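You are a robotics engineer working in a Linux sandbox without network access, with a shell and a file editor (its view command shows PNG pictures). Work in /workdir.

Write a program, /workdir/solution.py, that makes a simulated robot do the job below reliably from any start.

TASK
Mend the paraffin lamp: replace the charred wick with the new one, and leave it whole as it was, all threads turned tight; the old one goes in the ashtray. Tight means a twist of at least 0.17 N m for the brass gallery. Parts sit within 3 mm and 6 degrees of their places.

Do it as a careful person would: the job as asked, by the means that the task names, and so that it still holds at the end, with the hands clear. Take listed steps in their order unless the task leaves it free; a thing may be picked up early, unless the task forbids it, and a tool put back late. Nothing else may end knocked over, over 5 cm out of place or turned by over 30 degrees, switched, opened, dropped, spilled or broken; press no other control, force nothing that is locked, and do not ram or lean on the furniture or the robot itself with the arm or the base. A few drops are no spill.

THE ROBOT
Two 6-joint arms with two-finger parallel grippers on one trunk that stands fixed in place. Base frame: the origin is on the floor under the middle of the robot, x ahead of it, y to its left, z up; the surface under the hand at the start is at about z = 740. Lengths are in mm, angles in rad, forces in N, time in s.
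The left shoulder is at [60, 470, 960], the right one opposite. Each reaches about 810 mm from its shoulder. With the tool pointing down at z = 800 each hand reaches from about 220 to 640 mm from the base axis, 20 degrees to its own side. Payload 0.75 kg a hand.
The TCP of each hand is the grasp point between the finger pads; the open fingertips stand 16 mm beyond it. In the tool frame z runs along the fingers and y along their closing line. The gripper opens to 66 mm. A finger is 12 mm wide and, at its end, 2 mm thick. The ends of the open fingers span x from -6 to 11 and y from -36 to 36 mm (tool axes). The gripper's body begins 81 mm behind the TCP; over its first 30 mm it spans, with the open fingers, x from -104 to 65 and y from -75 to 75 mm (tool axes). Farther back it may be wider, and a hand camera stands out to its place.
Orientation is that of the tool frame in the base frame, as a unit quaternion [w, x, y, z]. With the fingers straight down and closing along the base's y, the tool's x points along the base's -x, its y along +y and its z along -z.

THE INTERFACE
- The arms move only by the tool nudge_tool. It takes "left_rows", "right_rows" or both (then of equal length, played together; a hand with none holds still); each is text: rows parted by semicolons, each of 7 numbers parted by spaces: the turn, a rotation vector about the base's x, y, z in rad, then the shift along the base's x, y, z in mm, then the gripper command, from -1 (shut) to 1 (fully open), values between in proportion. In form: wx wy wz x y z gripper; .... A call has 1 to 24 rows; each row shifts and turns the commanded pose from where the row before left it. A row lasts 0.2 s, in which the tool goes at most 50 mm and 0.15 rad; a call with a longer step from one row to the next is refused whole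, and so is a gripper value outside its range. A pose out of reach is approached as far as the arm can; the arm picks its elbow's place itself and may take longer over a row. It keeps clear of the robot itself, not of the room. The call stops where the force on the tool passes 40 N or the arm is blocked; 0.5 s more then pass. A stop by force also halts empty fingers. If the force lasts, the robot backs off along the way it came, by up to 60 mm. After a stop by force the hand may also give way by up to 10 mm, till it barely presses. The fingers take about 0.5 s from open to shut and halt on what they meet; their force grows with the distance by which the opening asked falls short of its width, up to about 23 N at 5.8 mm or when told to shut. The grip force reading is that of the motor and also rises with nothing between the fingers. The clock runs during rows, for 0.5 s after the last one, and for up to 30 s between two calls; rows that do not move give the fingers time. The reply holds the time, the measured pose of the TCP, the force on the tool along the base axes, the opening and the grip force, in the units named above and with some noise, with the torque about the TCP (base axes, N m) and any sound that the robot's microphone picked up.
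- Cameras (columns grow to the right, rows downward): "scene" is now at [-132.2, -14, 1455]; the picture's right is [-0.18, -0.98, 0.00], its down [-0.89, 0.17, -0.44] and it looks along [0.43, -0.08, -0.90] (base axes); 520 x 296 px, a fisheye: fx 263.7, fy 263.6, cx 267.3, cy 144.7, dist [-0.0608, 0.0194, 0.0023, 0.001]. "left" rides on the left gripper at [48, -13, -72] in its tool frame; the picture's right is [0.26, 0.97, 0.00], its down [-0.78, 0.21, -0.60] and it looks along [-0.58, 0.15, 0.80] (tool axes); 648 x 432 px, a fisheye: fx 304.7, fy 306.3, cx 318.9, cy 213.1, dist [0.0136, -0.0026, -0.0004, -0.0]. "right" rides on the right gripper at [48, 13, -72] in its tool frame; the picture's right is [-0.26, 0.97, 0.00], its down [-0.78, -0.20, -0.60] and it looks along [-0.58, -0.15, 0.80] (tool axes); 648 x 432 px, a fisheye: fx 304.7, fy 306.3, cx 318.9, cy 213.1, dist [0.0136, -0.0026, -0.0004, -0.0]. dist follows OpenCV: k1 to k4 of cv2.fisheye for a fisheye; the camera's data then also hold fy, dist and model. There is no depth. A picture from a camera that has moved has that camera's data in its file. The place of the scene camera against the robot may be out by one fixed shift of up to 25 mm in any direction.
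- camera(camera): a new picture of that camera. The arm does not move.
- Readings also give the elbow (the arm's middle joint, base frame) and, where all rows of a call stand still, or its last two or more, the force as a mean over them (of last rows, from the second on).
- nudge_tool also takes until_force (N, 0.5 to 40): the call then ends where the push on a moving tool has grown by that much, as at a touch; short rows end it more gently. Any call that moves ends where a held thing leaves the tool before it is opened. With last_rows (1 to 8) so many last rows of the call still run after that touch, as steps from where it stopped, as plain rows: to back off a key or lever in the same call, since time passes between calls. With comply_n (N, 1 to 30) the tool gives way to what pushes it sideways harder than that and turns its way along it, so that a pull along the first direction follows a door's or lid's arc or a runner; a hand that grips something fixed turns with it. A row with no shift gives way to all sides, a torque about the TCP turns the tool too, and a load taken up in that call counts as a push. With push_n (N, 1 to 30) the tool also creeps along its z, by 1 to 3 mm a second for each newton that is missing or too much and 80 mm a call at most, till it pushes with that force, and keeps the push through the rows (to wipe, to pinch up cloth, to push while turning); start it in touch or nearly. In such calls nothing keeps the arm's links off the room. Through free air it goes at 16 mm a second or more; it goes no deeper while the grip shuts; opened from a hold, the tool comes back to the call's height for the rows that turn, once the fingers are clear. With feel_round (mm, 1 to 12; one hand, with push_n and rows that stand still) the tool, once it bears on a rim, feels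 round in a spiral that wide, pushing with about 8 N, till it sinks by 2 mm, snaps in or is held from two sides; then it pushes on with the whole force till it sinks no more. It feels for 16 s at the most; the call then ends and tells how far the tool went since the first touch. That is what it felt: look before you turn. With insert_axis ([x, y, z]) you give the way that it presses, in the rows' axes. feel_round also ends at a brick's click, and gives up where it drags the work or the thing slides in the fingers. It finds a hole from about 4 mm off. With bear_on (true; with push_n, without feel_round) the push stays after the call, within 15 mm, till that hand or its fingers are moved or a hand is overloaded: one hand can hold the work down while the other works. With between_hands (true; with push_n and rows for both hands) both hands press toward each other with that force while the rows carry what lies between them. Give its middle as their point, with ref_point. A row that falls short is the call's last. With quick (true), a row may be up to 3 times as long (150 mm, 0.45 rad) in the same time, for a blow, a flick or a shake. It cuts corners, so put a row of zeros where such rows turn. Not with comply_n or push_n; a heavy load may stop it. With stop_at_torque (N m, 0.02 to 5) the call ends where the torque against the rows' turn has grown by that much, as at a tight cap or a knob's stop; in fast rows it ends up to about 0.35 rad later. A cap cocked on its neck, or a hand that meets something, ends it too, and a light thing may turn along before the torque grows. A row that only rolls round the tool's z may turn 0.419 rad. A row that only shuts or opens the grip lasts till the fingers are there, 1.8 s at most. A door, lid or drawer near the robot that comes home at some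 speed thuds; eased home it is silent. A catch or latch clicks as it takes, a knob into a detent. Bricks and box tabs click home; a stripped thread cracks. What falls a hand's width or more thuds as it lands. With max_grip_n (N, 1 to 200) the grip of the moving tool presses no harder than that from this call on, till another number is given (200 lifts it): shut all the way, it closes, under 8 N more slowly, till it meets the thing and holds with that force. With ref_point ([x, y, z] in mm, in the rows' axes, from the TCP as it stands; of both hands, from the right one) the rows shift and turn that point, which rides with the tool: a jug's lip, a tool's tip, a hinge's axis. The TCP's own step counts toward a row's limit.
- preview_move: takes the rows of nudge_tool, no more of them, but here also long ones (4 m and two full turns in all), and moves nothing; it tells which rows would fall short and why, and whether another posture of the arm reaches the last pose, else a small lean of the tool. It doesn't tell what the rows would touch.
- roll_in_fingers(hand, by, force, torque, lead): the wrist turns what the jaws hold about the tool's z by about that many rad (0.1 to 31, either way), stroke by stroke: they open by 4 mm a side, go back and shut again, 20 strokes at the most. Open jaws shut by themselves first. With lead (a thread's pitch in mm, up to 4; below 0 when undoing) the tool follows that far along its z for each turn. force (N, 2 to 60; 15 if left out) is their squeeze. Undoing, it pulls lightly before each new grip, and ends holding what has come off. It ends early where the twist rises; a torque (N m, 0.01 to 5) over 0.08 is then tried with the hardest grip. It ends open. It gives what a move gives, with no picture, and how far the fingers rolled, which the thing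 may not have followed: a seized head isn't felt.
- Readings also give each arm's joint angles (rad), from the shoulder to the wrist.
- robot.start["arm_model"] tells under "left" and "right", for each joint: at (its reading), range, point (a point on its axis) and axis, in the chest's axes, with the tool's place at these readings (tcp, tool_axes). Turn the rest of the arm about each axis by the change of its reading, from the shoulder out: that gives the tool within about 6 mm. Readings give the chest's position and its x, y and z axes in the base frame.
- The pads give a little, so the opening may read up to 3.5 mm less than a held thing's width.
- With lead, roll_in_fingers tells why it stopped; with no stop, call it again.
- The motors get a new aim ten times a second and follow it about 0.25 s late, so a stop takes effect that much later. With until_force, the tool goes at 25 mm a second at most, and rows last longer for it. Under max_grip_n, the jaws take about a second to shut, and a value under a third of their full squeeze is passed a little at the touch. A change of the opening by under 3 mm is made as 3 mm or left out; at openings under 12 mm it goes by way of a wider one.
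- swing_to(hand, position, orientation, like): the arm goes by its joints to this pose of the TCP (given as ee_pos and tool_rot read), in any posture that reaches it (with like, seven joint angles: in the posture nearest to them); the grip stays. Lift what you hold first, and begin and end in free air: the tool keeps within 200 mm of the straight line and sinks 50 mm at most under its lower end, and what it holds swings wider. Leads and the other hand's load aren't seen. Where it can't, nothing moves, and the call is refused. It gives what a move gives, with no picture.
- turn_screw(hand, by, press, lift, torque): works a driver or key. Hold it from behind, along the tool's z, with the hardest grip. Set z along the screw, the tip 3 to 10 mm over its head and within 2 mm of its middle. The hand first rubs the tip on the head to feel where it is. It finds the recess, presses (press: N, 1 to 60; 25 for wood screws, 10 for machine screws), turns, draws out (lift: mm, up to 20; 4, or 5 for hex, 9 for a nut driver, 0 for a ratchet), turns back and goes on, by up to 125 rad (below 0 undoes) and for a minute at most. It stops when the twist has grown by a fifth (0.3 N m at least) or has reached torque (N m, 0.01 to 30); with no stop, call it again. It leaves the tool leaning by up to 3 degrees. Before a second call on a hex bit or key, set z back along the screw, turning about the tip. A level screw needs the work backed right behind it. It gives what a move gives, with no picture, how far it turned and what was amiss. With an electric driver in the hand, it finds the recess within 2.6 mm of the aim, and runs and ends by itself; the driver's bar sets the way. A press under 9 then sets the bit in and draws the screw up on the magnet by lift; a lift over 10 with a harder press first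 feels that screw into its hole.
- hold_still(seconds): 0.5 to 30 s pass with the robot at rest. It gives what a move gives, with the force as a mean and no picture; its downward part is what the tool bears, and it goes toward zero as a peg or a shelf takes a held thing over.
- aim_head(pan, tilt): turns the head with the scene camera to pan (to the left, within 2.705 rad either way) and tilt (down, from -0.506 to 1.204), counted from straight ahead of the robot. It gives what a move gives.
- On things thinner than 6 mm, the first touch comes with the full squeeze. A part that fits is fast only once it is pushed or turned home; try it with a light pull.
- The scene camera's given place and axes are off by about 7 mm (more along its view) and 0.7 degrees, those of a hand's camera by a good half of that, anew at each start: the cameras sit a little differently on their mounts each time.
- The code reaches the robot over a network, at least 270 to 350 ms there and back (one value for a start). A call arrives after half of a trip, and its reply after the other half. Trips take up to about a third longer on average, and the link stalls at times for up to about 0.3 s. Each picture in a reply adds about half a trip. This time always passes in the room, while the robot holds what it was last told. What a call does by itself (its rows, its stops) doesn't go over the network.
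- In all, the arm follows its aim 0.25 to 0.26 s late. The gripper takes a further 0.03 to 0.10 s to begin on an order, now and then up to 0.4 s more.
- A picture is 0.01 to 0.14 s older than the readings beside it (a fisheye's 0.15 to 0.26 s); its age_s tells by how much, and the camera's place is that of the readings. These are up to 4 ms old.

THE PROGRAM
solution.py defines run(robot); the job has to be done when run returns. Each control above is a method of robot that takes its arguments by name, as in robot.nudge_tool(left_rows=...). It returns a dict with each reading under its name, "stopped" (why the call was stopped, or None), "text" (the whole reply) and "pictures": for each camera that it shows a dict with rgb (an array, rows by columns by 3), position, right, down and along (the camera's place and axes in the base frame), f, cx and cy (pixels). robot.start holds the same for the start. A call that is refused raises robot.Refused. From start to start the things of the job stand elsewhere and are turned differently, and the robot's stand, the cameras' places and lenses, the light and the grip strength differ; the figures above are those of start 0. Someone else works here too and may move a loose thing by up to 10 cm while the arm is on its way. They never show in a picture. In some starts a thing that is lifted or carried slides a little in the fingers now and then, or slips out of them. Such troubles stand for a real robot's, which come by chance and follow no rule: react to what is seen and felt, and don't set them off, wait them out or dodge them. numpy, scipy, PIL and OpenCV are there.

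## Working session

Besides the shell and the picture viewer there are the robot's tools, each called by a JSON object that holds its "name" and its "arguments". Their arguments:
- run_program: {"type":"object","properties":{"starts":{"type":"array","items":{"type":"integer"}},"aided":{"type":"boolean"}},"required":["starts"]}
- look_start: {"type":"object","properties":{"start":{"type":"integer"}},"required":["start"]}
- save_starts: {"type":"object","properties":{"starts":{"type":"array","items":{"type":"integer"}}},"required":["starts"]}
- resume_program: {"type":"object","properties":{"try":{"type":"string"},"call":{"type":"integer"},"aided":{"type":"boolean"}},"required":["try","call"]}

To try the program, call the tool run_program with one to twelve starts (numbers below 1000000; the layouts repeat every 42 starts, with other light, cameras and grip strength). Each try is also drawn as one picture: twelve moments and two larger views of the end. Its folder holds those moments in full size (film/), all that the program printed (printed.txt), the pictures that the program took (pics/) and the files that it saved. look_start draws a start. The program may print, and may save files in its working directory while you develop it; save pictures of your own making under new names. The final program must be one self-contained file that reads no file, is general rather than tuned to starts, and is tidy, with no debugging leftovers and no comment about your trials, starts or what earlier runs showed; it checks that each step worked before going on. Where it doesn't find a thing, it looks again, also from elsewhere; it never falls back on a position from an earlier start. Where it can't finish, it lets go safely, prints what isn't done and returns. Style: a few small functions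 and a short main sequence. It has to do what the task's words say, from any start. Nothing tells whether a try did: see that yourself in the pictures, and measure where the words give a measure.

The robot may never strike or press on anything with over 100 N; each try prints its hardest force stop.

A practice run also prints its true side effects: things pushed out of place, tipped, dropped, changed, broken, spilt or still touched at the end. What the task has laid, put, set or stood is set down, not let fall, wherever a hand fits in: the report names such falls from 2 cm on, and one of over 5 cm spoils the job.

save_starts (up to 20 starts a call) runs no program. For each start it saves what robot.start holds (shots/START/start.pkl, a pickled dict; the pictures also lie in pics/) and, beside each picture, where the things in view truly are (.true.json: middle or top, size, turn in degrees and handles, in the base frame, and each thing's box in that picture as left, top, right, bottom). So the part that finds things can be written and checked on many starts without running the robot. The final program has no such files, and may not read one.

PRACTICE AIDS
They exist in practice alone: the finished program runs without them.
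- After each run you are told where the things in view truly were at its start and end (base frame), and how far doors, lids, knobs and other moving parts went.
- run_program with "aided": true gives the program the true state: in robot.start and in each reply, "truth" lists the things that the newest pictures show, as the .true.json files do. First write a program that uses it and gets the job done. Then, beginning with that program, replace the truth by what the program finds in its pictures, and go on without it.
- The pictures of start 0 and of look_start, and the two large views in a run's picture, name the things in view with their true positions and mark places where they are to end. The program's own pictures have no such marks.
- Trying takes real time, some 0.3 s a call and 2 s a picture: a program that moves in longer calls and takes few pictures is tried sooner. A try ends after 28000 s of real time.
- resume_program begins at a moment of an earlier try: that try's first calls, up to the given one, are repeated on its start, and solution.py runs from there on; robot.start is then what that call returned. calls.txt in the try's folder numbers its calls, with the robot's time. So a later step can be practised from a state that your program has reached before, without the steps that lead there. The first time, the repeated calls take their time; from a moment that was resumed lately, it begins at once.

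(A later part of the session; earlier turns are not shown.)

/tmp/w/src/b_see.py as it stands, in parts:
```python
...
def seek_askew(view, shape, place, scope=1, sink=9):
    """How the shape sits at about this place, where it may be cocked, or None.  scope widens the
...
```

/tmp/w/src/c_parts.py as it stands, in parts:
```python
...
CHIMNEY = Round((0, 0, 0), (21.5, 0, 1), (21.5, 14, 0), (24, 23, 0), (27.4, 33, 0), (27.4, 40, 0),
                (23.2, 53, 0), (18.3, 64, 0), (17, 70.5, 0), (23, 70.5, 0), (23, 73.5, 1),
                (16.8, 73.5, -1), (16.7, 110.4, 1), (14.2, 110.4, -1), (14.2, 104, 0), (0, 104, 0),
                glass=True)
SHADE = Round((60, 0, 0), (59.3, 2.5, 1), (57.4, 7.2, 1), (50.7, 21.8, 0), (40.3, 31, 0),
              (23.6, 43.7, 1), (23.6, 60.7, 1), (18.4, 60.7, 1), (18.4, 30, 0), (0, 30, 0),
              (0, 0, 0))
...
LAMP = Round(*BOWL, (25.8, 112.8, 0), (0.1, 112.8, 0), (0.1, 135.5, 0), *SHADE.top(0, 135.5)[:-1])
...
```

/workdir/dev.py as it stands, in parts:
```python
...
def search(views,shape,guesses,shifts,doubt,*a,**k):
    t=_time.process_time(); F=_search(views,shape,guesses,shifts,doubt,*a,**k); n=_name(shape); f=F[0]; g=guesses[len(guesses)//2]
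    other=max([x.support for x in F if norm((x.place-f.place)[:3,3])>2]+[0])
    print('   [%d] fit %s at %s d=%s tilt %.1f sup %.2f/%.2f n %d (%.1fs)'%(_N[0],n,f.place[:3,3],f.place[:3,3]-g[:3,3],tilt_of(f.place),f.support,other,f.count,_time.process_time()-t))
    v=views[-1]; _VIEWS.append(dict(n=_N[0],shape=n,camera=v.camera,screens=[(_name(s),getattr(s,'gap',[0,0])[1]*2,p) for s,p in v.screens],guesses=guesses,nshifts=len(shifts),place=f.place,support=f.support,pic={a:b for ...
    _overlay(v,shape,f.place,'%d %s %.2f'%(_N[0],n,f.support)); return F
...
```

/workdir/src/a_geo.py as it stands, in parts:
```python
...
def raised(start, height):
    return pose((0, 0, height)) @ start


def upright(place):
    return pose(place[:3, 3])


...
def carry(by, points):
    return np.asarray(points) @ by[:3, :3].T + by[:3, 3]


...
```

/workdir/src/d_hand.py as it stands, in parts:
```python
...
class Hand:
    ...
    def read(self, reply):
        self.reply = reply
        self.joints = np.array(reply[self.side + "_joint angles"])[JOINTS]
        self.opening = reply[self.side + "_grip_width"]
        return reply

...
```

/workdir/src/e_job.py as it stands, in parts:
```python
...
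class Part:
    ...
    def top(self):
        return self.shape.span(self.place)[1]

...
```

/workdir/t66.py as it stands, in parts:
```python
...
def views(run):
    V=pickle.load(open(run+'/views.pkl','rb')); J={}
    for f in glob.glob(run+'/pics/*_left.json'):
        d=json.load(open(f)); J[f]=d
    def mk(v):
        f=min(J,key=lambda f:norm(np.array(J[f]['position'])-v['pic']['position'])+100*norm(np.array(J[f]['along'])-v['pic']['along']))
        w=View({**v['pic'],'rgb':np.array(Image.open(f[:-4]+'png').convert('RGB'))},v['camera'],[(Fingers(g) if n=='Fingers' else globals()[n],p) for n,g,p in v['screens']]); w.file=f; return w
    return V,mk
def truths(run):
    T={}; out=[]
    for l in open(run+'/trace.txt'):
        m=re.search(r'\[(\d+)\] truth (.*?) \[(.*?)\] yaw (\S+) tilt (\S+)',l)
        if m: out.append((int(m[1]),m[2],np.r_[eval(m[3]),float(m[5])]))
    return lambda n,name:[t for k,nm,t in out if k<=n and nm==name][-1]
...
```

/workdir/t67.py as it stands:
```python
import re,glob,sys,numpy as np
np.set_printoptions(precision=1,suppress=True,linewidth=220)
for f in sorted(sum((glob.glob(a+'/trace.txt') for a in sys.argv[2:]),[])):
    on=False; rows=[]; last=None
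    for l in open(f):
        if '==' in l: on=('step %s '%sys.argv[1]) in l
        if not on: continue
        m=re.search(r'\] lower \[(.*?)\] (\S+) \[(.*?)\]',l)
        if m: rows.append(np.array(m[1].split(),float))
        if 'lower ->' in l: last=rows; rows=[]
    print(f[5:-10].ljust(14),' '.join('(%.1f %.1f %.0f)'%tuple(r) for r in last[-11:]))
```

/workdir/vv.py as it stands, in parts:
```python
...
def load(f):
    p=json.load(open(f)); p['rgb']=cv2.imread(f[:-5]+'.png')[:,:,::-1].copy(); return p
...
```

{"name": "run_program", "arguments": {"starts": [130,132,133,135,125,131,136,120,81,39,119,4], "aided": true}}

```text
start 130: the program ran to its end; ended at 673 s after 427 calls; force stops 0; side effects: none; picture: runs/043_start130/film.png
truly, at the start (base frame, mm): glass chimney middle [470.0, 80.0, 903.0], turned -90.0 degrees; opal shade middle [470.0, 80.0, 915.0], turned -90.0 degrees; brass gallery middle [470.0, 80.0, 843.0], turned -90.0 degrees; dish top [386.0, -157.0, 753.0], turned -5.0 degrees; ashtray middle [386.0, -157.0, 758.0], turned -5.0 degrees; lamp font middle [470.0, 80.0, 795.0], turned -90.0 degrees; lamp board middle [450.0, 80.0, 756.0], turned -90.0 degrees
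truly, at the end (base frame, mm): glass chimney middle [468.0, 80.0, 903.0], turned -89.0 degrees; opal shade middle [467.0, 81.0, 915.0], turned -89.0 degrees; brass gallery middle [469.0, 80.0, 843.0], turned 50.0 degrees; charred wick middle [375.0, -136.0, 773.0], turned -109.0 degrees; dish top [386.0, -157.0, 753.0], turned -5.0 degrees; ashtray middle [386.0, -157.0, 758.0], turned -5.0 degrees
the left hand was stopped in row 6 (left hand): the held thing left the tool; the commanded pose is now the measured one
real time 931 cpu 39 sim 672

start 132: the program ran to its end; ended at 597 s after 392 calls; force stops 0; side effects: none; picture: runs/043_start132/film.png
truly, at the start (base frame, mm): wick middle [491.0, 16.0, 769.0], turned 45.0 degrees; glass chimney middle [470.0, 180.0, 903.0], turned -90.0 degrees; opal shade middle [470.0, 180.0, 915.0], turned -90.0 degrees; brass gallery middle [470.0, 180.0, 843.0], turned -90.0 degrees; dish top [373.0, -56.0, 753.0], turned -126.0 degrees; ashtray middle [373.0, -56.0, 758.0], turned -126.0 degrees; lamp font middle [470.0, 180.0, 795.0], turned -90.0 degrees; lamp board middle [450.0, 180.0, 756.0], turned -90.0 degrees
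truly, at the end (base frame, mm): glass chimney middle [469.0, 181.0, 903.0], turned -90.0 degrees; opal shade middle [469.0, 181.0, 915.0], turned -95.0 degrees; brass gallery middle [470.0, 180.0, 843.0], turned 49.0 degrees; charred wick middle [361.0, -39.0, 773.0], turned -114.0 degrees; dish top [373.0, -57.0, 753.0], turned -126.0 degrees; lamp font middle [470.0, 180.0, 795.0], turned -90.0 degrees; lamp board middle [450.0, 180.0, 756.0], turned -90.0 degrees
real time 850 cpu 37 sim 597

start 133: the program ran to its end; ended at 663 s after 408 calls; force stops 0; side effects: none; picture: runs/043_start133/film.png
truly, at the start (base frame, mm): wick middle [497.0, -39.0, 769.0], turned -172.0 degrees; glass chimney middle [470.0, 80.0, 903.0], turned -90.0 degrees; opal shade middle [470.0, 80.0, 915.0], turned -90.0 degrees; dish top [342.0, -134.0, 753.0], turned -11.0 degrees; ashtray middle [342.0, -134.0, 758.0], turned -11.0 degrees; lamp font middle [470.0, 80.0, 795.0], turned -90.0 degrees; lamp board middle [450.0, 80.0, 756.0], turned -90.0 degrees; lamp leaflet middle [745.0, 132.0, 873.0], turned -89.0 degrees
truly, at the end (base frame, mm): glass chimney middle [470.0, 80.0, 903.0], turned -90.0 degrees; opal shade middle [469.0, 81.0, 915.0], turned -90.0 degrees; brass gallery middle [470.0, 80.0, 843.0], turned 148.0 degrees; charred wick middle [335.0, -114.0, 773.0], turned -111.0 degrees; dish top [342.0, -134.0, 753.0], turned -11.0 degrees; ashtray middle [342.0, -134.0, 758.0], turned -11.0 degrees
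real time 935 cpu 37 sim 663

start 135: the program ran to its end; ended at 611 s after 391 calls; force stops 0; side effects: none; picture: runs/043_start135/film.png
truly, at the start (base frame, mm): wick middle [291.0, 39.0, 769.0], turned 160.0 degrees; glass chimney middle [420.0, 180.0, 903.0], turned -90.0 degrees; opal shade middle [420.0, 180.0, 915.0], turned -90.0 degrees; brass gallery middle [420.0, 180.0, 843.0], turned -90.0 degrees; dish top [330.0, -80.0, 753.0], turned -90.0 degrees; ashtray middle [330.0, -80.0, 758.0], turned -90.0 degrees; lamp font middle [420.0, 180.0, 795.0], turned -90.0 degrees; lamp board middle [400.0, 180.0, 756.0], turned -90.0 degrees
truly, at the end (base frame, mm): burner cone middle [421.0, 180.0, 854.0], turned -86.0 degrees; glass chimney middle [419.0, 180.0, 903.0], turned -85.0 degrees; opal shade middle [418.0, 180.0, 915.0], turned -93.0 degrees; brass gallery middle [420.0, 180.0, 843.0], turned 46.0 degrees; charred wick middle [323.0, -62.0, 773.0], turned -113.0 degrees; dish top [330.0, -80.0, 753.0], turned -90.0 degrees; lamp font middle [420.0, 180.0, 795.0], turned -90.0 degrees; lamp board middle [400.0, 180.0, 756.0], turned -90.0 degrees; ashtray middle [330.0, -80.0, 758.0], turned -90.0 degrees
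real time 835 cpu 47 sim 611

start 125: the program ran to its end; ended at 624 s after 397 calls; force stops 0; side effects: none; picture: runs/043_start125/film.png
truly, at the start (base frame, mm): wick middle [370.0, 125.0, 769.0], turned 82.0 degrees; glass chimney middle [420.0, 230.0, 903.0], turned -90.0 degrees; opal shade middle [420.0, 230.0, 915.0], turned -90.0 degrees; brass gallery middle [420.0, 230.0, 843.0], turned -90.0 degrees; dish top [330.0, -30.0, 753.0], turned -90.0 degrees; lamp font middle [420.0, 230.0, 795.0], turned -90.0 degrees; lamp board middle [400.0, 230.0, 756.0], turned -90.0 degrees
truly, at the end (base frame, mm): glass chimney middle [420.0, 230.0, 903.0], turned -90.0 degrees; opal shade middle [418.0, 231.0, 915.0], turned -92.0 degrees; brass gallery middle [420.0, 230.0, 843.0], turned 72.0 degrees; charred wick middle [320.0, -9.0, 773.0], turned -115.0 degrees; dish top [330.0, -30.0, 753.0], turned -90.0 degrees; lamp font middle [420.0, 230.0, 795.0], turned -90.0 degrees; lamp board middle [400.0, 230.0, 756.0], turned -90.0 degrees
real time 828 cpu 38 sim 624

start 131: the program ran to its end; ended at 700 s after 416 calls; force stops 0; side effects: none; picture: runs/043_start131/film.png
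truly, at the start (base frame, mm): wick middle [269.0, -44.0, 769.0], turned -33.0 degrees; glass chimney middle [420.0, 130.0, 903.0], turned -90.0 degrees; opal shade middle [420.0, 130.0, 915.0], turned -90.0 degrees; brass gallery middle [420.0, 130.0, 843.0], turned -90.0 degrees; dish top [330.0, -130.0, 753.0], turned -90.0 degrees; lamp font middle [420.0, 130.0, 795.0], turned -90.0 degrees; ashtray middle [330.0, -130.0, 758.0], turned -90.0 degrees; lamp board middle [400.0, 130.0, 756.0], turned -90.0 degrees; lamp leaflet middle [691.0, 54.0, 873.0], turned -95.0 degrees
truly, at the end (base frame, mm): burner cone middle [420.0, 130.0, 854.0], turned -88.0 degrees; glass chimney middle [420.0, 129.0, 903.0], turned -88.0 degrees; opal shade middle [419.0, 128.0, 915.0], turned -97.0 degrees; brass gallery middle [420.0, 130.0, 843.0], turned 52.0 degrees; charred wick middle [323.0, -111.0, 773.0], turned -112.0 degrees; dish top [330.0, -131.0, 753.0], turned -90.0 degrees; lamp font middle [420.0, 130.0, 795.0], turned -90.0 degrees; ashtray middle [330.0, -131.0, 758.0], turned -90.0 degrees; lamp board middle [400.0, 130.0, 756.0], turned -90.0 degrees
the left hand was stopped in row 6 (left hand): the held thing left the tool; the commanded pose is now the measured one
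real time 953 cpu 47 sim 699

start 136: the program ran to its end; ended at 726 s after 435 calls; force stops 0; side effects: none; picture: runs/043_start136/film.png
truly, at the start (base frame, mm): wick middle [338.0, 9.0, 769.0], turned -29.0 degrees; glass chimney middle [470.0, 130.0, 903.0], turned -90.0 degrees; opal shade middle [470.0, 130.0, 915.0], turned -90.0 degrees; brass gallery middle [470.0, 130.0, 843.0], turned -90.0 degrees; dish top [380.0, -130.0, 753.0], turned -90.0 degrees; lamp font middle [470.0, 130.0, 795.0], turned -90.0 degrees; lamp board middle [450.0, 130.0, 756.0], turned -90.0 degrees; ashtray middle [380.0, -130.0, 758.0], turned -90.0 degrees; lamp leaflet middle [731.0, 139.0, 873.0], turned -89.0 degrees
truly, at the end (base frame, mm): glass chimney middle [470.0, 130.0, 903.0], turned -85.0 degrees; opal shade middle [469.0, 130.0, 915.0], turned -91.0 degrees; brass gallery middle [471.0, 130.0, 843.0], turned 40.0 degrees; charred wick middle [372.0, -112.0, 773.0], turned -110.0 degrees; dish top [380.0, -130.0, 753.0], turned -90.0 degrees; ashtray middle [380.0, -130.0, 758.0], turned -90.0 degrees; lamp font middle [471.0, 130.0, 795.0], turned -90.0 degrees; lamp board middle [450.0, 130.0, 756.0], turned -90.0 degrees
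real time 986 cpu 42 sim 726

start 120: the program ran to its end; ended at 627 s after 396 calls; force stops 0; side effects: none; picture: runs/043_start120/film.png
truly, at the start (base frame, mm): wick middle [472.0, -20.0, 769.0], turned 25.0 degrees; glass chimney middle [470.0, 130.0, 903.0], turned -90.0 degrees; opal shade middle [470.0, 130.0, 915.0], turned -90.0 degrees; dish top [358.0, -99.0, 753.0], turned -54.0 degrees; lamp font middle [470.0, 130.0, 795.0], turned -90.0 degrees; ashtray middle [358.0, -99.0, 758.0], turned -54.0 degrees; lamp board middle [450.0, 130.0, 756.0], turned -90.0 degrees
truly, at the end (base frame, mm): burner cone middle [470.0, 129.0, 854.0], turned -88.0 degrees; glass chimney middle [470.0, 129.0, 903.0], turned -89.0 degrees; opal shade middle [469.0, 129.0, 915.0], turned -91.0 degrees; brass gallery middle [471.0, 129.0, 843.0], turned 39.0 degrees; charred wick middle [346.0, -74.0, 773.0], turned -113.0 degrees; dish top [358.0, -100.0, 753.0], turned -54.0 degrees; lamp font middle [471.0, 129.0, 795.0], turned -90.0 degrees; ashtray middle [358.0, -100.0, 758.0], turned -54.0 degrees; lamp board middle [450.0, 130.0, 756.0], turned -90.0 degrees
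real time 859 cpu 38 sim 627

start 81: the program ran to its end; ended at 783 s after 477 calls; force stops 0; side effects: none; picture: runs/043_start81/film.png
truly, at the start (base frame, mm): wick middle [364.0, 26.0, 769.0], turned 48.0 degrees; glass chimney middle [470.0, 130.0, 903.0], turned -90.0 degrees; opal shade middle [470.0, 130.0, 915.0], turned -90.0 degrees; brass gallery middle [470.0, 130.0, 843.0], turned -90.0 degrees; dish top [444.0, -97.0, 753.0], turned -158.0 degrees; ashtray middle [444.0, -97.0, 758.0], turned -158.0 degrees; lamp font middle [470.0, 130.0, 795.0], turned -90.0 degrees; lamp board middle [450.0, 130.0, 756.0], turned -90.0 degrees
truly, at the end (base frame, mm): burner cone middle [469.0, 129.0, 854.0], turned -86.0 degrees; glass chimney middle [468.0, 129.0, 903.0], turned -89.0 degrees; opal shade middle [469.0, 128.0, 915.0], turned -90.0 degrees; brass gallery middle [469.0, 129.0, 843.0], turned 39.0 degrees; charred wick middle [429.0, -78.0, 773.0], turned -106.0 degrees; dish top [444.0, -97.0, 753.0], turned -158.0 degrees; lamp font middle [469.0, 129.0, 795.0], turned -91.0 degrees; lamp board middle [450.0, 130.0, 756.0], turned -90.0 degrees; ashtray middle [444.0, -97.0, 758.0], turned -158.0 degrees
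the shade sits off the lamp's axis
real time 1051 cpu 55 sim 783

start 39: the program ran to its end; ended at 643 s after 399 calls; force stops 0; side effects: none; picture: runs/043_start39/film.png
truly, at the start (base frame, mm): wick middle [364.0, 26.0, 769.0], turned 48.0 degrees; glass chimney middle [470.0, 130.0, 903.0], turned -90.0 degrees; opal shade middle [470.0, 130.0, 915.0], turned -90.0 degrees; brass gallery middle [470.0, 130.0, 843.0], turned -90.0 degrees; dish top [444.0, -97.0, 753.0], turned -158.0 degrees; ashtray middle [444.0, -97.0, 758.0], turned -158.0 degrees; lamp font middle [470.0, 130.0, 795.0], turned -90.0 degrees; lamp board middle [450.0, 130.0, 756.0], turned -90.0 degrees
truly, at the end (base frame, mm): burner cone middle [469.0, 130.0, 854.0], turned -88.0 degrees; glass chimney middle [468.0, 131.0, 903.0], turned -87.0 degrees; opal shade middle [467.0, 130.0, 915.0], turned -90.0 degrees; brass gallery middle [469.0, 130.0, 843.0], turned 49.0 degrees; charred wick middle [430.0, -75.0, 773.0], turned -105.0 degrees; dish top [444.0, -97.0, 753.0], turned -158.0 degrees; lamp font middle [469.0, 130.0, 795.0], turned -90.0 degrees; lamp board middle [450.0, 130.0, 756.0], turned -90.0 degrees; ashtray middle [444.0, -97.0, 758.0], turned -158.0 degrees
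real time 893 cpu 36 sim 643

start 119: the program ran to its end; ended at 662 s after 399 calls; force stops 0; side effects: none; picture: runs/043_start119/film.png
truly, at the start (base frame, mm): wick middle [329.0, -8.0, 769.0], turned -150.0 degrees; glass chimney middle [470.0, 80.0, 903.0], turned -90.0 degrees; opal shade middle [470.0, 80.0, 915.0], turned -90.0 degrees; brass gallery middle [470.0, 80.0, 843.0], turned -90.0 degrees; dish top [490.0, -104.0, 753.0], turned -123.0 degrees; ashtray middle [490.0, -104.0, 758.0], turned -123.0 degrees; lamp font middle [470.0, 80.0, 795.0], turned -90.0 degrees; lamp board middle [450.0, 80.0, 756.0], turned -90.0 degrees
truly, at the end (base frame, mm): glass chimney middle [469.0, 79.0, 903.0], turned -90.0 degrees; opal shade middle [470.0, 79.0, 915.0], turned -72.0 degrees; charred wick middle [485.0, -94.0, 773.0], turned -81.0 degrees; dish top [490.0, -104.0, 753.0], turned -123.0 degrees
real time 911 cpu 38 sim 662

start 4: the program ran to its end; ended at 646 s after 391 calls; force stops 0; side effects: none; picture: runs/043_start4/film.png
truly, at the start (base frame, mm): glass chimney middle [470.0, 80.0, 903.0], turned -90.0 degrees; opal shade middle [470.0, 80.0, 915.0], turned -90.0 degrees; brass gallery middle [470.0, 80.0, 843.0], turned -90.0 degrees; dish top [386.0, -157.0, 753.0], turned -5.0 degrees; ashtray middle [386.0, -157.0, 758.0], turned -5.0 degrees; lamp font middle [470.0, 80.0, 795.0], turned -90.0 degrees; lamp board middle [450.0, 80.0, 756.0], turned -90.0 degrees
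truly, at the end (base frame, mm): glass chimney middle [469.0, 80.0, 903.0], turned -90.0 degrees; opal shade middle [468.0, 81.0, 915.0], turned -90.0 degrees; brass gallery middle [469.0, 80.0, 843.0], turned 54.0 degrees; charred wick middle [375.0, -135.0, 773.0], turned -108.0 degrees; dish top [386.0, -157.0, 753.0], turned -5.0 degrees; ashtray middle [386.0, -157.0, 758.0], turned -5.0 degrees
real time 868 cpu 36 sim 646
```

```bash
cd /workdir && ls runs | tail -3; grep -h "twists" runs/043_start133/trace.txt runs/043_start125/trace.txt runs/043_start135/trace.txt; echo; for s in 133 125; do grep -n "step 9" -A400 runs/043_start$s/trace.txt | grep -E "truth brass|twists|lower ->|straddle|feel|step 10" | cut -c1-130 | head -70 | tail -48; echo; done
```

```text
043_start39
043_start4
043_start81
   twists turned 17.1 0.10 0.11 0.12 0.07 0.12 0.11 0.13 0.11 0.15 0.14 0.11 0.10 0.14 0.17 0.13 0.09 0.14 0.14 0.15 0.12 0.19 0.16 0.17 0.21 0.16 0.12 0.12 0.13 0.13 0.15 0.14 0.06 0.16 0.11 0.21 0.20 0.15 0.18 0.13 0.15 0.12 0.25 0.33 0.34
   twists turned 12.4 0.10 0.14 0.13 0.20 0.22 0.18 0.16 0.14 0.19 0.11 0.16 0.13 0.15 0.16 0.21 0.20 0.18 0.17 0.11 0.14 0.16 0.18 0.14 0.42 0.37
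   twists turned 12.7 0.15 0.13 0.19 0.16 0.20 0.19 0.18 0.11 0.11 0.17 0.16 0.16 0.17 0.14 0.22 0.09 0.12 0.17 0.18 0.18 0.09 0.12 0.15 0.16 0.36 0.38

418-      [284] truth brass gallery [471.0, 79.0, 850.0] yaw -91.0 tilt 2 foot 831.0
419-      [285] truth brass gallery [471.0, 79.0, 850.0] yaw -126.0 tilt 2 foot 830.0
422-      [286] truth brass gallery [470.0, 79.0, 848.0] yaw -161.0 tilt 4 foot 828.0
423-      [287] truth brass gallery [470.0, 79.0, 848.0] yaw 164.0 tilt 3 foot 828.0
424-      [288] truth brass gallery [470.0, 80.0, 847.0] yaw 129.0 tilt 0 foot 829.0
425-      [291] truth brass gallery [470.0, 80.0, 847.0] yaw 130.0 tilt 0 foot 829.0
428-      [292] truth brass gallery [470.0, 80.0, 847.0] yaw 96.0 tilt 0 foot 829.0
429-      [293] truth brass gallery [470.0, 80.0, 847.0] yaw 62.0 tilt 0 foot 829.0
430-      [294] truth brass gallery [470.0, 80.0, 847.0] yaw 28.0 tilt 0 foot 828.0
431-      [295] truth brass gallery [470.0, 80.0, 846.0] yaw -7.0 tilt 0 foot 828.0
433-      [296] truth brass gallery [470.0, 80.0, 846.0] yaw -41.0 tilt 0 foot 828.0
434-      [297] truth brass gallery [470.0, 80.0, 846.0] yaw -75.0 tilt 0 foot 828.0
435-      [298] truth brass gallery [470.0, 80.0, 846.0] yaw -110.0 tilt 0 foot 828.0
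436-      [299] truth brass gallery [470.0, 80.0, 846.0] yaw -144.0 tilt 0 foot 827.0
437-      [300] truth brass gallery [470.0, 80.0, 846.0] yaw -145.0 tilt 0 foot 827.0
438-      [302] truth brass gallery [470.0, 80.0, 846.0] yaw -144.0 tilt 0 foot 827.0
440-      [303] truth brass gallery [470.0, 80.0, 846.0] yaw -178.0 tilt 0 foot 827.0
441-      [304] truth brass gallery [470.0, 80.0, 845.0] yaw 165.0 tilt 0 foot 827.0
442-      [305] truth brass gallery [470.0, 80.0, 845.0] yaw 148.0 tilt 0 foot 827.0
445-      [306] truth brass gallery [470.0, 80.0, 845.0] yaw 131.0 tilt 0 foot 827.0
446-      [307] truth brass gallery [470.0, 80.0, 845.0] yaw 114.0 tilt 0 foot 827.0
447-      [308] truth brass gallery [470.0, 80.0, 845.0] yaw 108.0 tilt 0 foot 827.0
448-      [309] truth brass gallery [470.0, 80.0, 845.0] yaw 91.0 tilt 0 foot 827.0
449-      [310] truth brass gallery [470.0, 80.0, 845.0] yaw 74.0 tilt 0 foot 827.0
450-      [311] truth brass gallery [470.0, 80.0, 845.0] yaw 68.0 tilt 0 foot 827.0
451-      [312] truth brass gallery [470.0, 80.0, 845.0] yaw 51.0 tilt 0 foot 826.0
452-      [313] truth brass gallery [470.0, 80.0, 845.0] yaw 34.0 tilt 0 foot 826.0
453-      [314] truth brass gallery [470.0, 80.0, 845.0] yaw 17.0 tilt 0 foot 826.0
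454-      [315] truth brass gallery [470.0, 80.0, 845.0] yaw -1.0 tilt 0 foot 826.0
455-      [316] truth brass gallery [470.0, 80.0, 844.0] yaw -18.0 tilt 0 foot 826.0
456-      [317] truth brass gallery [470.0, 80.0, 844.0] yaw -35.0 tilt 0 foot 826.0
457-      [318] truth brass gallery [470.0, 80.0, 844.0] yaw -52.0 tilt 0 foot 826.0
460-      [319] truth brass gallery [470.0, 80.0, 844.0] yaw -69.0 tilt 0 foot 826.0
465-      [323] truth brass gallery [470.0, 80.0, 844.0] yaw -86.0 tilt 0 foot 826.0
468-      [324] truth brass gallery [470.0, 80.0, 844.0] yaw -103.0 tilt 0 foot 826.0
469-      [325] truth brass gallery [470.0, 80.0, 844.0] yaw -108.0 tilt 0 foot 826.0
472-      [326] truth brass gallery [470.0, 80.0, 844.0] yaw -114.0 tilt 0 foot 826.0
475-      [327] truth brass gallery [470.0, 80.0, 844.0] yaw -131.0 tilt 0 foot 825.0
478-      [328] truth brass gallery [470.0, 80.0, 844.0] yaw -149.0 tilt 0 foot 825.0
479-      [329] truth brass gallery [470.0, 80.0, 844.0] yaw -166.0 tilt 0 foot 825.0
480-      [330] truth brass gallery [470.0, 80.0, 844.0] yaw 177.0 tilt 0 foot 825.0
481-      [331] truth brass gallery [470.0, 80.0, 843.0] yaw 160.0 tilt 0 foot 825.0
482-      [332] truth brass gallery [470.0, 80.0, 843.0] yaw 154.0 tilt 0 foot 825.0
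485-      [333] truth brass gallery [470.0, 80.0, 843.0] yaw 148.0 tilt 0 foot 825.0
488-   twists turned 17.1 0.10 0.11 0.12 0.07 0.12 0.11 0.13 0.11 0.15 0.14 0.11 0.10 0.14 0.17 0.13 0.09 0.14 0.14 0.15 0.12 0.19
493-== [338] t=550 step 10 attempt chimney
503-   [348] lower -> 0.4 foot [532.8 414.1 838.3] z [ 10.   -1.6 -56.4] j6 -0.042 w 65.9 F [0.3, 0.0, -0.2] T [0.09, -0.06, -0.03
504-   [348] straddle foot [532.8 414.1 838.3] z [ 10.   -1.6 -56.4] j6 -0.042 w 65.9 F [0.3, 0.0, -0.2] T [0.09, -0.06, -0.03]

365-      [260] truth brass gallery [420.0, 228.0, 896.0] yaw 66.0 tilt 0 foot 877.0
371-      [262] truth brass gallery [419.0, 229.0, 894.0] yaw 66.0 tilt 0 foot 876.0
373-      [263] truth brass gallery [419.0, 230.0, 893.0] yaw 66.0 tilt 0 foot 875.0
375-      [264] truth brass gallery [419.0, 230.0, 891.0] yaw 66.0 tilt 0 foot 872.0
377-      [265] truth brass gallery [420.0, 229.0, 886.0] yaw 66.0 tilt 0 foot 867.0
379-      [266] truth brass gallery [420.0, 229.0, 880.0] yaw 66.0 tilt 0 foot 861.0
381-      [267] truth brass gallery [420.0, 229.0, 873.0] yaw 66.0 tilt 0 foot 855.0
383-      [268] truth brass gallery [419.0, 230.0, 868.0] yaw 66.0 tilt 0 foot 849.0
385-      [269] truth brass gallery [419.0, 230.0, 861.0] yaw 66.0 tilt 1 foot 843.0
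388-      [270] truth brass gallery [420.0, 230.0, 854.0] yaw 66.0 tilt 1 foot 836.0
391-      [271] truth brass gallery [419.0, 231.0, 851.0] yaw 66.0 tilt 1 foot 832.0
393-      [272] truth brass gallery [420.0, 230.0, 847.0] yaw 63.0 tilt 0 foot 829.0
396-   [275] lower -> 0.6 foot [426.1 232.6 829. ] z [  0.    0.6 -57.3] j6 -0.007 w 50.1 F [-0.5, 0.0, -1.8] T [0.03, -0.15, -0.0
410-   [290] lower -> 0.7 foot [425.7 234.2 849.7] z [  1.    0.2 -57.3] j6 -0.017 w 66.1 F [2.1, -0.3, 0.6] T [0.14, 0.04, -0.11]
411-   [290] straddle foot [425.7 234.2 849.7] z [  1.    0.2 -57.3] j6 -0.017 w 66.1 F [2.1, -0.3, 0.6] T [0.14, 0.04, -0.11]
413-      [294] truth brass gallery [420.0, 230.0, 847.0] yaw 30.0 tilt 0 foot 829.0
416-      [295] truth brass gallery [420.0, 230.0, 847.0] yaw -4.0 tilt 0 foot 829.0
419-      [296] truth brass gallery [420.0, 230.0, 847.0] yaw -39.0 tilt 0 foot 828.0
420-      [297] truth brass gallery [420.0, 230.0, 847.0] yaw -73.0 tilt 0 foot 828.0
421-      [298] truth brass gallery [420.0, 230.0, 846.0] yaw -107.0 tilt 0 foot 828.0
422-      [299] truth brass gallery [420.0, 230.0, 846.0] yaw -141.0 tilt 0 foot 828.0
423-      [300] truth brass gallery [420.0, 230.0, 846.0] yaw -176.0 tilt 0 foot 828.0
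424-      [301] truth brass gallery [420.0, 230.0, 846.0] yaw 149.0 tilt 0 foot 827.0
426-      [305] truth brass gallery [420.0, 230.0, 846.0] yaw 115.0 tilt 0 foot 827.0
427-      [306] truth brass gallery [420.0, 230.0, 845.0] yaw 80.0 tilt 0 foot 827.0
428-      [307] truth brass gallery [420.0, 230.0, 845.0] yaw 45.0 tilt 0 foot 827.0
429-      [308] truth brass gallery [420.0, 230.0, 845.0] yaw 10.0 tilt 0 foot 827.0
430-      [309] truth brass gallery [420.0, 230.0, 845.0] yaw -24.0 tilt 0 foot 826.0
431-      [310] truth brass gallery [420.0, 230.0, 845.0] yaw -59.0 tilt 0 foot 826.0
432-      [311] truth brass gallery [420.0, 230.0, 844.0] yaw -93.0 tilt 0 foot 826.0
433-      [312] truth brass gallery [420.0, 230.0, 844.0] yaw -128.0 tilt 0 foot 826.0
435-      [316] truth brass gallery [420.0, 230.0, 844.0] yaw -161.0 tilt 0 foot 826.0
436-      [317] truth brass gallery [420.0, 230.0, 844.0] yaw -179.0 tilt 0 foot 826.0
438-      [318] truth brass gallery [420.0, 230.0, 844.0] yaw 164.0 tilt 0 foot 826.0
439-      [319] truth brass gallery [420.0, 230.0, 844.0] yaw 147.0 tilt 0 foot 825.0
440-      [320] truth brass gallery [420.0, 230.0, 844.0] yaw 129.0 tilt 0 foot 825.0
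442-      [321] truth brass gallery [420.0, 230.0, 844.0] yaw 112.0 tilt 0 foot 825.0
443-      [322] truth brass gallery [420.0, 230.0, 843.0] yaw 94.0 tilt 0 foot 825.0
444-      [323] truth brass gallery [420.0, 230.0, 843.0] yaw 78.0 tilt 0 foot 825.0
445-      [324] truth brass gallery [420.0, 230.0, 843.0] yaw 72.0 tilt 0 foot 825.0
447-   twists turned 12.4 0.10 0.14 0.13 0.20 0.22 0.18 0.16 0.14 0.19 0.11 0.16 0.13 0.15 0.16 0.21 0.20 0.18 0.17 0.11 0.14 0.16
452-== [329] t=518 step 10 attempt chimney
462-   [339] lower -> -0.2 foot [498.7 567.3 837.2] z [  9.9   2.  -56.4] j6 -0.012 w 65.8 F [-0.2, 0.1, -0.9] T [0.04, 0.11, 0.05
463-   [339] straddle foot [498.7 567.3 837.2] z [  9.9   2.  -56.4] j6 -0.012 w 65.8 F [-0.2, 0.1, -0.9] T [0.04, 0.11, 0.05]
493-   [354] lower -> 0.3 foot [426.9 232.6 847.6] z [  8.1  -5.1 -56.5] j6 -0.009 w 32.8 F [-0.1, 0.6, 0.5] T [0.14, 0.03, 0.04]
507-   [367] lower -> 0.1 foot [339.8 556.6 796.1] z [ 13.9   4.5 -55.4] j6 0.002 w 65.8 F [-1.0, -2.0, -2.4] T [0.03, 0.09, 0.05]
508-   [367] straddle foot [339.8 556.6 796.1] z [ 13.9   4.5 -55.4] j6 0.002 w 65.8 F [-1.0, -2.0, -2.4] T [0.03, 0.09, 0.05]
558-   [392] lower -> -0.4 foot [426.5 232.5 884. ] z [ 12.6  -8.5 -55.2] j6 -0.019 w 44.8 F [-4.1, 2.5, -2.1] T [0.02, -0.04, 0.0
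```

```bash
cd /workdir && timeout 500 python t66.py 'runs/043_*'; python t67.py 11 'runs/043_*'
```

```text
043_start119  chim true [-1. -1.] vs same pic [0.2 0.1] sup 0.45 vs earlier [-0.6  0.1] | shade true [ 0. -1.] vs gal [ 1.4 -0.6] vs earlier [ 0.6 -0.5] tilt 0.1
043_start120  chim true [0. 0.] vs same pic [-0.1 -0.5] sup 0.50 vs earlier [ 0.  -0.8] | shade true [-2.  0.] vs gal [-1.  -0.3] vs earlier [-0.9 -0.7] tilt 0.2
043_start125  chim true [1. 0.] vs same pic [0.5 0.4] sup 0.52 vs earlier [-0.4 -0.6] | shade true [-2.  1.] vs gal [-1.1  1.7] vs earlier [-1.9  0.7] tilt 0.2
043_start130  chim true [0. 0.] vs same pic [ 0.1 -1. ] sup 0.42 vs earlier [-0.1  0.5] | shade true [-2.  1.] vs gal [-1.6 -0.7] vs earlier [-1.7  0.7] tilt 0.2
043_start131  chim true [ 0. -1.] vs same pic [-0.5 -1.1] sup 0.54 vs earlier [-0.6 -0.5] | shade true [-1. -2.] vs gal [ 0.7 -1.5] vs earlier [ 0.6 -0.9] tilt 0.1
043_start132  chim true [-1.  1.] vs same pic [-0.6  0.6] sup 0.56 vs earlier [-0.4  0.1] | shade true [-1.  1.] vs gal [0.3 0.6] vs earlier [0.5 0.1] tilt 0.1
043_start133  chim true [ 0. -1.] vs same pic [ 0.4 -0.9] sup 0.52 vs earlier [ 0.3 -0.5] | shade true [-1.  1.] vs gal [-0.8  0.4] vs earlier [-0.9  0.8] tilt 0.1
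043_start135  chim true [ 0. -1.] vs same pic [-0.7 -0.1] sup 0.54 vs earlier [ 0.1 -0. ] | shade true [-2.  0.] vs gal [-2.5  0.2] vs earlier [-1.7  0.3] tilt 0.1
043_start136  chim true [ 0. -1.] vs same pic [ 0.1 -1.2] sup 0.49 vs earlier [ 0.3 -0.3] | shade true [-2.  0.] vs gal [-0.7  0.2] vs earlier [-0.5  1. ] tilt 0.2
043_start39   chim true [-1.  1.] vs same pic [-0.9  0.1] sup 0.50 vs earlier [ 0.3 -0.4] | shade true [-2.  0.] vs gal [-2. -1.] vs earlier [-0.9 -1.5] tilt 0.2
043_start4    chim true [0. 0.] vs same pic [ 0.4 -0.7] sup 0.53 vs earlier [ 0.4 -0.3] | shade true [-1.  1.] vs gal [-1.2 -0.1] vs earlier [-1.2  0.3] tilt 0.2
043_start81   chim true [-1.  0.] vs same pic [-1.1 -0.3] sup 0.54 vs earlier [-1.4  2.1] | shade true [ 0. -1.] vs gal [-0.8 -1.5] vs earlier [-1.  1.] tilt 0.1
043_start119   (0.2 -0.2 50) (-0.6 0.7 43) (-0.8 0.8 37) (-0.6 0.6 32) (-0.9 0.9 26) (-0.3 0.3 20) (-0.4 -0.2 14) (-1.1 0.5 8) (-0.3 -0.3 4) (-0.4 -0.2 2) (-0.3 -0.2 0)
043_start120   (-0.8 0.6 45) (-0.5 0.3 40) (0.6 -0.5 36) (-0.6 0.7 28) (0.0 0.1 24) (-0.4 0.4 17) (-0.4 -1.0 12) (0.3 0.7 6) (0.5 0.4 4) (0.8 0.2 2) (0.5 0.5 -0)
043_start125   (0.1 -1.2 49) (-1.5 -0.1 42) (-1.1 -0.4 41) (0.5 -1.4 35) (-0.9 -0.5 29) (0.2 -1.2 22) (0.4 -1.2 16) (-0.7 -0.5 11) (-0.7 -0.5 6) (-0.6 -0.5 2) (-0.0 0.1 -0)
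043_start130   (-0.4 0.4 46) (-0.9 1.3 39) (-1.0 1.4 33) (0.5 0.9 26) (1.1 0.3 22) (1.0 0.5 17) (0.2 1.2 10) (0.2 1.0 6) (-0.8 1.3 3) (-0.3 0.8 3) (-0.5 0.4 0)
043_start131   (0.2 0.4 53) (-0.4 0.9 45) (-1.0 1.6 39) (-0.4 1.0 37) (-0.7 -0.2 29) (-0.5 -0.5 25) (0.0 -1.0 20) (-0.1 -0.9 14) (-0.9 0.4 7) (0.4 -0.8 4) (-0.1 -0.4 0)
043_start132   (-0.3 0.8 49) (0.2 0.5 45) (0.1 0.6 40) (-0.1 0.7 34) (0.3 0.4 28) (-0.7 1.2 22) (1.1 -0.2 16) (-0.3 0.8 10) (-0.3 0.8 4) (0.3 0.4 2) (0.0 0.6 0)
043_start133   (1.0 -0.0 45) (-0.1 0.3 40) (0.9 -0.7 37) (0.5 0.3 27) (0.2 0.7 20) (0.7 0.2 17) (0.2 0.6 11) (0.4 0.5 7) (0.2 0.6 4) (-0.0 0.9 1) (0.3 0.6 1)
043_start135   (-0.1 -0.2 54) (-0.4 0.0 48) (-1.1 0.5 41) (0.3 -0.7 35) (-0.2 -0.3 28) (-0.2 -0.4 23) (-1.2 0.4 17) (-0.4 -0.2 10) (0.4 -0.9 5) (-0.2 -0.5 1) (-0.8 -0.1 -1)
043_start136   (0.3 -0.6 50) (-0.3 -0.1 45) (-0.2 -0.2 40) (0.1 -0.4 35) (-0.6 0.1 28) (0.0 -0.4 24) (0.7 -0.9 20) (-0.0 -0.3 13) (-0.2 -0.2 8) (-1.3 -0.6 3) (-0.3 -0.5 0)
043_start39    (0.7 0.2 40) (0.9 0.0 34) (1.0 -0.1 30) (0.7 0.1 25) (0.8 -0.0 21) (-1.1 1.6 12) (-1.0 1.5 10) (0.8 -1.0 10) (0.3 -0.6 4) (-0.0 -0.3 1) (0.2 -0.5 -0)
043_start4     (0.0 -0.3 44) (-0.3 0.0 39) (0.0 -0.3 34) (0.1 -0.4 25) (-0.3 0.6 18) (0.3 0.0 13) (0.3 -0.1 9) (-0.6 0.8 2) (0.0 0.1 2) (-0.4 0.5 1) (0.3 -0.1 0)
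043_start81    (-1.5 0.4 36) (-1.3 0.1 32) (-1.9 0.6 25) (-1.4 0.2 24) (0.1 -1.0 24) (-0.3 -0.8 17) (-1.4 0.1 12) (-1.1 -0.1 11) (-0.1 -1.0 7) (-0.6 -0.6 2) (-0.7 -0.5 -0)
```

```bash
cd /workdir && cat > t69.py <<'E'
import re,glob,sys,numpy as np
np.set_printoptions(precision=2,suppress=True,linewidth=220)
A=[]
for f in sorted(sum((glob.glob(a+'/trace.txt') for a in sys.argv[1:]),[])):
    L=open(f).read().split('\n'); i=max(k for k,l in enumerate(L) if 'lower ->' in l)
    num=lambda s:np.array(s.split(),float)
    m=re.search(r'foot \[(.*?)\] z \[(.*?)\]',L[i]); foot,z=num(m[1]),num(m[2])
    k=max(k for k in range(i) if 'sight_load foot' in L[k]); m=re.search(r'foot \[(.*?)\] z \[(.*?)\]',L[k]); z0=num(m[2])
    hold=num(re.search(r'hold \[.*?\] \[(.*?)\]',L[k+1])[1])
    lean=np.degrees(np.arctan2(np.hypot(*z[:2]),-z[2])); want=np.degrees(np.arctan2(abs(hold[0]),-hold[2])); rad=z0[:2]/np.hypot(*z0[:2]); tan=np.array([-rad[1],rad[0]])
    seen=num(re.search(r'fit SHADE at \[(.*?)\]',[l for l in L[i:] if 'fit SHADE' in l][0])[1]); d=(seen-foot)[:2]
    A.append([lean-want,(z[:2]@tan),d@rad,d@tan]); print(f[5:-10].ljust(14),'lean-want %.1f side %.1f | shift radial %.2f tang %.2f'%tuple(A[-1]))
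A=np.array(A); print(A.mean(0),A.std(0)); print(np.corrcoef(A.T))
E
python t69.py 'runs/043_*'; cat > t70.py <<'E'
import re,glob,sys,numpy as np
for f in sorted(sum((glob.glob(a+'/trace.txt') for a in sys.argv[1:]),[])):
    L=open(f).read().split('\n'); I=[k for k,l in enumerate(L) if 'twists' in l]
    for i in I:
        w=np.array(L[i].split()[3:],float); yaws=[float(re.search(r'yaw (\S+)',l)[1]) for l in L[:i] if 'truth brass' in l][-5:]
        print(f[5:-10].ljust(14),L[i].split()[2],'base %.2f sd %.3f'%(np.median(w),w[:-4].std()),'grown',np.round(w[-5:]-np.median(w),2),'yaws',yaws)
E
python t70.py 'runs/043_*' 'runs/040_*'
```

```text
043_start119   lean-want 0.9 side 0.0 | shift radial -0.99 tang 0.02
043_start120   lean-want 0.2 side -0.3 | shift radial -0.18 tang -0.91
043_start125   lean-want 0.6 side 0.1 | shift radial -1.22 tang -0.35
043_start130   lean-want 1.0 side -0.8 | shift radial -0.57 tang 0.28
043_start131   lean-want 0.2 side -0.3 | shift radial 1.54 tang 0.50
043_start132   lean-want 0.9 side 0.1 | shift radial -1.14 tang 0.03
043_start133   lean-want 0.6 side -0.1 | shift radial 0.07 tang -0.07
043_start135   lean-want -0.0 side -0.8 | shift radial -0.55 tang 0.48
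043_start136   lean-want 0.2 side 0.1 | shift radial 0.32 tang -0.38
043_start39    lean-want 1.1 side 0.3 | shift radial -0.98 tang -1.48
043_start4     lean-want 0.2 side -0.2 | shift radial -0.40 tang -0.61
043_start81    lean-want 0.6 side -0.6 | shift radial -0.45 tang -0.57
[ 0.54 -0.21 -0.38 -0.25] [0.37 0.36 0.73 0.56]
[[ 1.    0.32 -0.56 -0.22]
 [ 0.32  1.   -0.23 -0.5 ]
 [-0.56 -0.23  1.    0.31]
 [-0.22 -0.5   0.31  1.  ]]
040_start114   13.0 base 0.19 sd 0.025 grown [-0.04  0.09  0.16  0.22  0.22] yaws [65.0, 48.0, 42.0, 37.0, 32.0]
040_start117   12.5 base 0.16 sd 0.017 grown [ 0.01 -0.01  0.15  0.19  0.29] yaws [96.0, 79.0, 62.0, 56.0, 51.0]
040_start119   12.7 base 0.15 sd 0.025 grown [-0.02  0.02  0.    0.3   0.28] yaws [97.0, 80.0, 63.0, 47.0, 41.0]
040_start120   12.8 base 0.14 sd 0.031 grown [-0.01  0.    0.04  0.24  0.29] yaws [90.0, 73.0, 56.0, 47.0, 41.0]
040_start123   12.7 base 0.13 sd 0.025 grown [ 0.01 -0.02  0.02  0.22  0.27] yaws [100.0, 83.0, 66.0, 49.0, 44.0]
040_start124   12.8 base 0.18 sd 0.029 grown [0.06 0.15 0.13 0.22 0.27] yaws [63.0, 58.0, 53.0, 47.0, 42.0]
040_start16    12.7 base 0.14 sd 0.028 grown [0.   0.03 0.03 0.19 0.27] yaws [92.0, 75.0, 59.0, 47.0, 41.0]
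040_start33    12.8 base 0.17 sd 0.018 grown [ 0.   -0.01  0.14  0.22  0.29] yaws [82.0, 65.0, 48.0, 42.0, 37.0]
040_start35    12.5 base 0.14 sd 0.022 grown [-0.01  0.05  0.12  0.18  0.29] yaws [97.0, 80.0, 63.0, 57.0, 52.0]
040_start39    12.7 base 0.17 sd 0.033 grown [0.01 0.01 0.01 0.19 0.28] yaws [97.0, 80.0, 63.0, 49.0, 44.0]
040_start4     12.5 base 0.18 sd 0.027 grown [0.02 0.02 0.1  0.2  0.24] yaws [97.0, 80.0, 63.0, 58.0, 53.0]
040_start81    12.7 base 0.12 sd 0.029 grown [-0.02 -0.02  0.05  0.22  0.28] yaws [94.0, 77.0, 60.0, 51.0, 45.0]
043_start119   12.6 base 0.14 sd 0.023 grown [0.01 0.07 0.14 0.2  0.32] yaws [79.0, 62.0, 57.0, 51.0, 46.0]
043_start120   12.8 base 0.16 sd 0.032 grown [0.1  0.09 0.13 0.25 0.29] yaws [59.0, 54.0, 50.0, 44.0, 39.0]
043_start125   12.4 base 0.16 sd 0.033 grown [ 0.    0.02 -0.02  0.26  0.21] yaws [129.0, 112.0, 94.0, 78.0, 72.0]
043_start130   12.6 base 0.18 sd 0.017 grown [-0.01  0.12  0.17  0.23  0.32] yaws [83.0, 66.0, 60.0, 55.0, 50.0]
043_start131   12.5 base 0.15 sd 0.030 grown [0.02 0.01 0.13 0.2  0.27] yaws [97.0, 80.0, 63.0, 57.0, 52.0]
043_start132   12.5 base 0.16 sd 0.023 grown [0.03 0.   0.11 0.22 0.23] yaws [94.0, 77.0, 60.0, 54.0, 49.0]
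043_start133   17.1 base 0.14 sd 0.033 grown [ 0.01 -0.02  0.11  0.19  0.2 ] yaws [-166.0, 177.0, 160.0, 154.0, 148.0]
043_start135   12.7 base 0.16 sd 0.035 grown [-0.04 -0.01  0.    0.2   0.22] yaws [101.0, 84.0, 67.0, 51.0, 46.0]
043_start136   12.8 base 0.19 sd 0.019 grown [-0.02  0.03  0.16  0.21  0.29] yaws [79.0, 61.0, 48.0, 45.0, 40.0]
043_start39    12.6 base 0.15 sd 0.026 grown [0.   0.05 0.12 0.18 0.26] yaws [82.0, 65.0, 59.0, 54.0, 49.0]
043_start4     12.5 base 0.18 sd 0.021 grown [0.01 0.04 0.1  0.17 0.23] yaws [99.0, 82.0, 66.0, 60.0, 54.0]
043_start81    12.8 base 0.15 sd 0.024 grown [0.03 0.04 0.15 0.2  0.35] yaws [82.0, 65.0, 49.0, 44.0, 39.0]
```

```bash
cd /workdir && cat > t71.py <<'E'
# parts as they stand at the start (exactly on the axis): how far from the gallery are they measured?
from t66 import *
A=[]
for run in sorted(sum((glob.glob(a) for a in sys.argv[1:]),[])):
    V,mk=views(run); S=pickle.load(open(run+'/states.pkl','rb')); steps={}
    for n,s in S.items(): steps.setdefault(s['step'],n)
    last=lambda shape,step:[v for v in V if v['shape']==shape and steps[step]<v['n']<=steps.get(step+1,9999)][-1]
    a,b,c=last('LAMP',2),last('WITH_GALLERY',3),last('WITH_GALLERY',4)
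    sh=seek_askew(mk(a),SHADE,raised(upright(a['place']),135.5)); ch=seek_askew(mk(b),CHIMNEY,raised(upright(b['place']),99))
    g=b['place'][:3,3]; gt=carry(b['place'],(0,0,112))
    row=np.r_[(carry(sh,(0,0,60.7))-g)[:2],(carry(ch,(0,0,110.4))-g)[:2],(gt-g)[:2],(c['place'][:3,3]-g)[:2],sh[2,3]-135.5-749,ch[2,3]-99-749,g[2]-749]
    A.append(row); print(run[5:].ljust(13),row)
A=np.array(A); np.set_printoptions(precision=2); print('shade, chimney, gallery top, font seen closer; heights'); print(A.mean(0)); print(A.std(0))
E
timeout 570 python t71.py 'runs/043_*' 'runs/040_*'
```

```text
040_start114  [ 1.1 -0.   0.2  0.1  0.3  0.2  0.7 -0.4  0.4  1.   1.8]
040_start117  [ 0.5  0.6 -0.2  0.5  0.   0.7  0.2  0.8  0.3  1.8  2.8]
040_start119  [ 0.5  0.1 -0.4  0.7 -1.   0.3 -0.4 -0.3 -0.2  1.4  2.2]
040_start120  [ 1.5 -0.3 -0.1  1.3  0.2  0.4  0.6  0.1 -0.1  0.4  2. ]
040_start123  [ 0.8  1.8 -0.1  0.8  0.4  0.6  0.9  2.4 -1.3 -0.8  0.2]
040_start124  [ 1.5 -0.   0.6  0.6  0.6  0.3  1.7 -0.3  0.1  0.1  0.7]
040_start16   [2.6 1.1 1.7 0.7 1.  0.1 2.3 0.4 0.9 0.4 3.9]
040_start33   [ 1.1 -0.1  1.   0.   1.   0.5  0.8  0.   0.4  0.4  1.6]
040_start35   [ 1.9  1.1  1.8  0.2  0.3  0.6  0.1  0.6 -0.4 -0.2  0.6]
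040_start39   [ 1.   1.   0.4  0.8  0.3  0.4 -1.   2.7 -1.1  0.1  1.2]
040_start4    [ 0.2 -0.5 -0.6  0.   0.4  0.3  0.1 -0.2 -0.5  0.7  1.7]
040_start81   [ 0.7  0.  -0.4 -0.2  0.2  0.2  0.9  0.4 -1.   0.4  1. ]
043_start119  [ 0.5  0.7  0.2  0.6  0.2  0.1 -0.7  0.2  0.6  1.3  1.8]
043_start120  [ 0.2 -0.4  0.2  0.3  0.3  0.4 -0.2 -0.7 -0.   1.2  2.2]
043_start125  [ 1.4  0.7  0.4  0.4  0.4  0.2  0.5 -0.3 -1.2 -0.7 -0.2]
043_start130  [ 0.6 -1.   0.5 -0.6  0.5 -0.1  0.   0.  -1.4 -1.2 -0.5]
043_start131  [ 0.4  0.7 -0.5  0.7  0.4  0.6  0.3  0.5  0.2  1.1  1.3]
043_start132  [ 0.8  0.8  0.4  0.8  0.4  0.3  0.1  0.8 -0.8  0.3  0.7]
043_start133  [ 0.5  1.7  0.5  0.4  0.6  0.5  1.   0.  -0.5 -0.1  1.2]
043_start135  [ 0.7  1.5 -0.   1.1  0.5  0.6 -0.2  1.7  0.1  0.7  2.5]
043_start136  [ 1.  -0.3  0.6  0.5  0.6  0.3 -0.  -0.8 -0.7  0.2  1.4]
043_start39   [ 0.5  0.8  0.   0.5  0.3  0.6  0.3  1.1 -0.9  0.2  0.8]
043_start4    [ 1.4  0.2 -0.  -0.6  0.3  0.4  0.9  0.1 -0.1  0.6  2. ]
043_start81   [ 0.7  0.3 -0.2  0.1  0.   0.4  0.7  1.  -0.6  0.   0.4]
shade, chimney, gallery top, font seen closer; heights
[ 0.92  0.43  0.24  0.39  0.35  0.37  0.4   0.41 -0.33  0.38  1.38]
[0.55 0.7  0.58 0.46 0.37 0.19 0.71 0.86 0.62 0.7  0.98]
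```

```bash
cd /workdir && cat > t72.py <<'E'
from t66 import *
A=[]
for run in sorted(sum((glob.glob(a) for a in sys.argv[1:]),[])):
    V,mk=views(run); tr=truths(run); S=pickle.load(open(run+'/states.pkl','rb')); steps={}
    for n,s in S.items(): steps.setdefault(s['step'],n)
    last=lambda shape,step:[v for v in V if v['shape']==shape and steps[step]<v['n']<=steps.get(step+1,9999)][-1]
    a,b,e=last('LAMP',2),last('WITH_GALLERY',3),last('WITH_GALLERY',10)
    sh=seek_askew(mk(a),SHADE,raised(upright(a['place']),135.5))
    fin=[v for v in V if v['shape']=='SHADE'][-1]['place']; top=lambda p,h:carry(p,(0,0,h))[:2]
    true=(tr(9999,'opal shade')-tr(9999,'brass gallery'))[:2]
    p1=top(fin,60.7)-top(e['place'],0); p2=top(fin,60.7)-top(e['place'],112)
    s1=top(sh,60.7)-top(b['place'],0); s2=top(sh,60.7)-top(b['place'],112); s3=top(a['place'],196)-top(b['place'],112)
    A.append(np.r_[p1-true,p2-true,p1-s1-true,p2-s2-true,p2-s3-true])
A=np.array(A); np.set_printoptions(precision=2); print('origin, top, origin-start, top-start, top-start(LAMP fit)'); print(A.mean(0)); print(A.std(0)); print(np.median(abs(A-np.median(A,0)),0)*1.48)
E
timeout 570 python t72.py 'runs/043_*' 'runs/040_*'
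```

```text
origin, top, origin-start, top-start, top-start(LAMP fit)
[ 0.93  0.06  0.73 -0.02  0.   -0.37  0.15 -0.08  0.15 -0.07]
[0.71 0.79 0.65 0.67 1.09 1.09 0.97 0.88 0.97 0.88]
[0.64 0.8  0.77 0.77 1.21 1.1  0.98 0.76 0.93 0.75]
```

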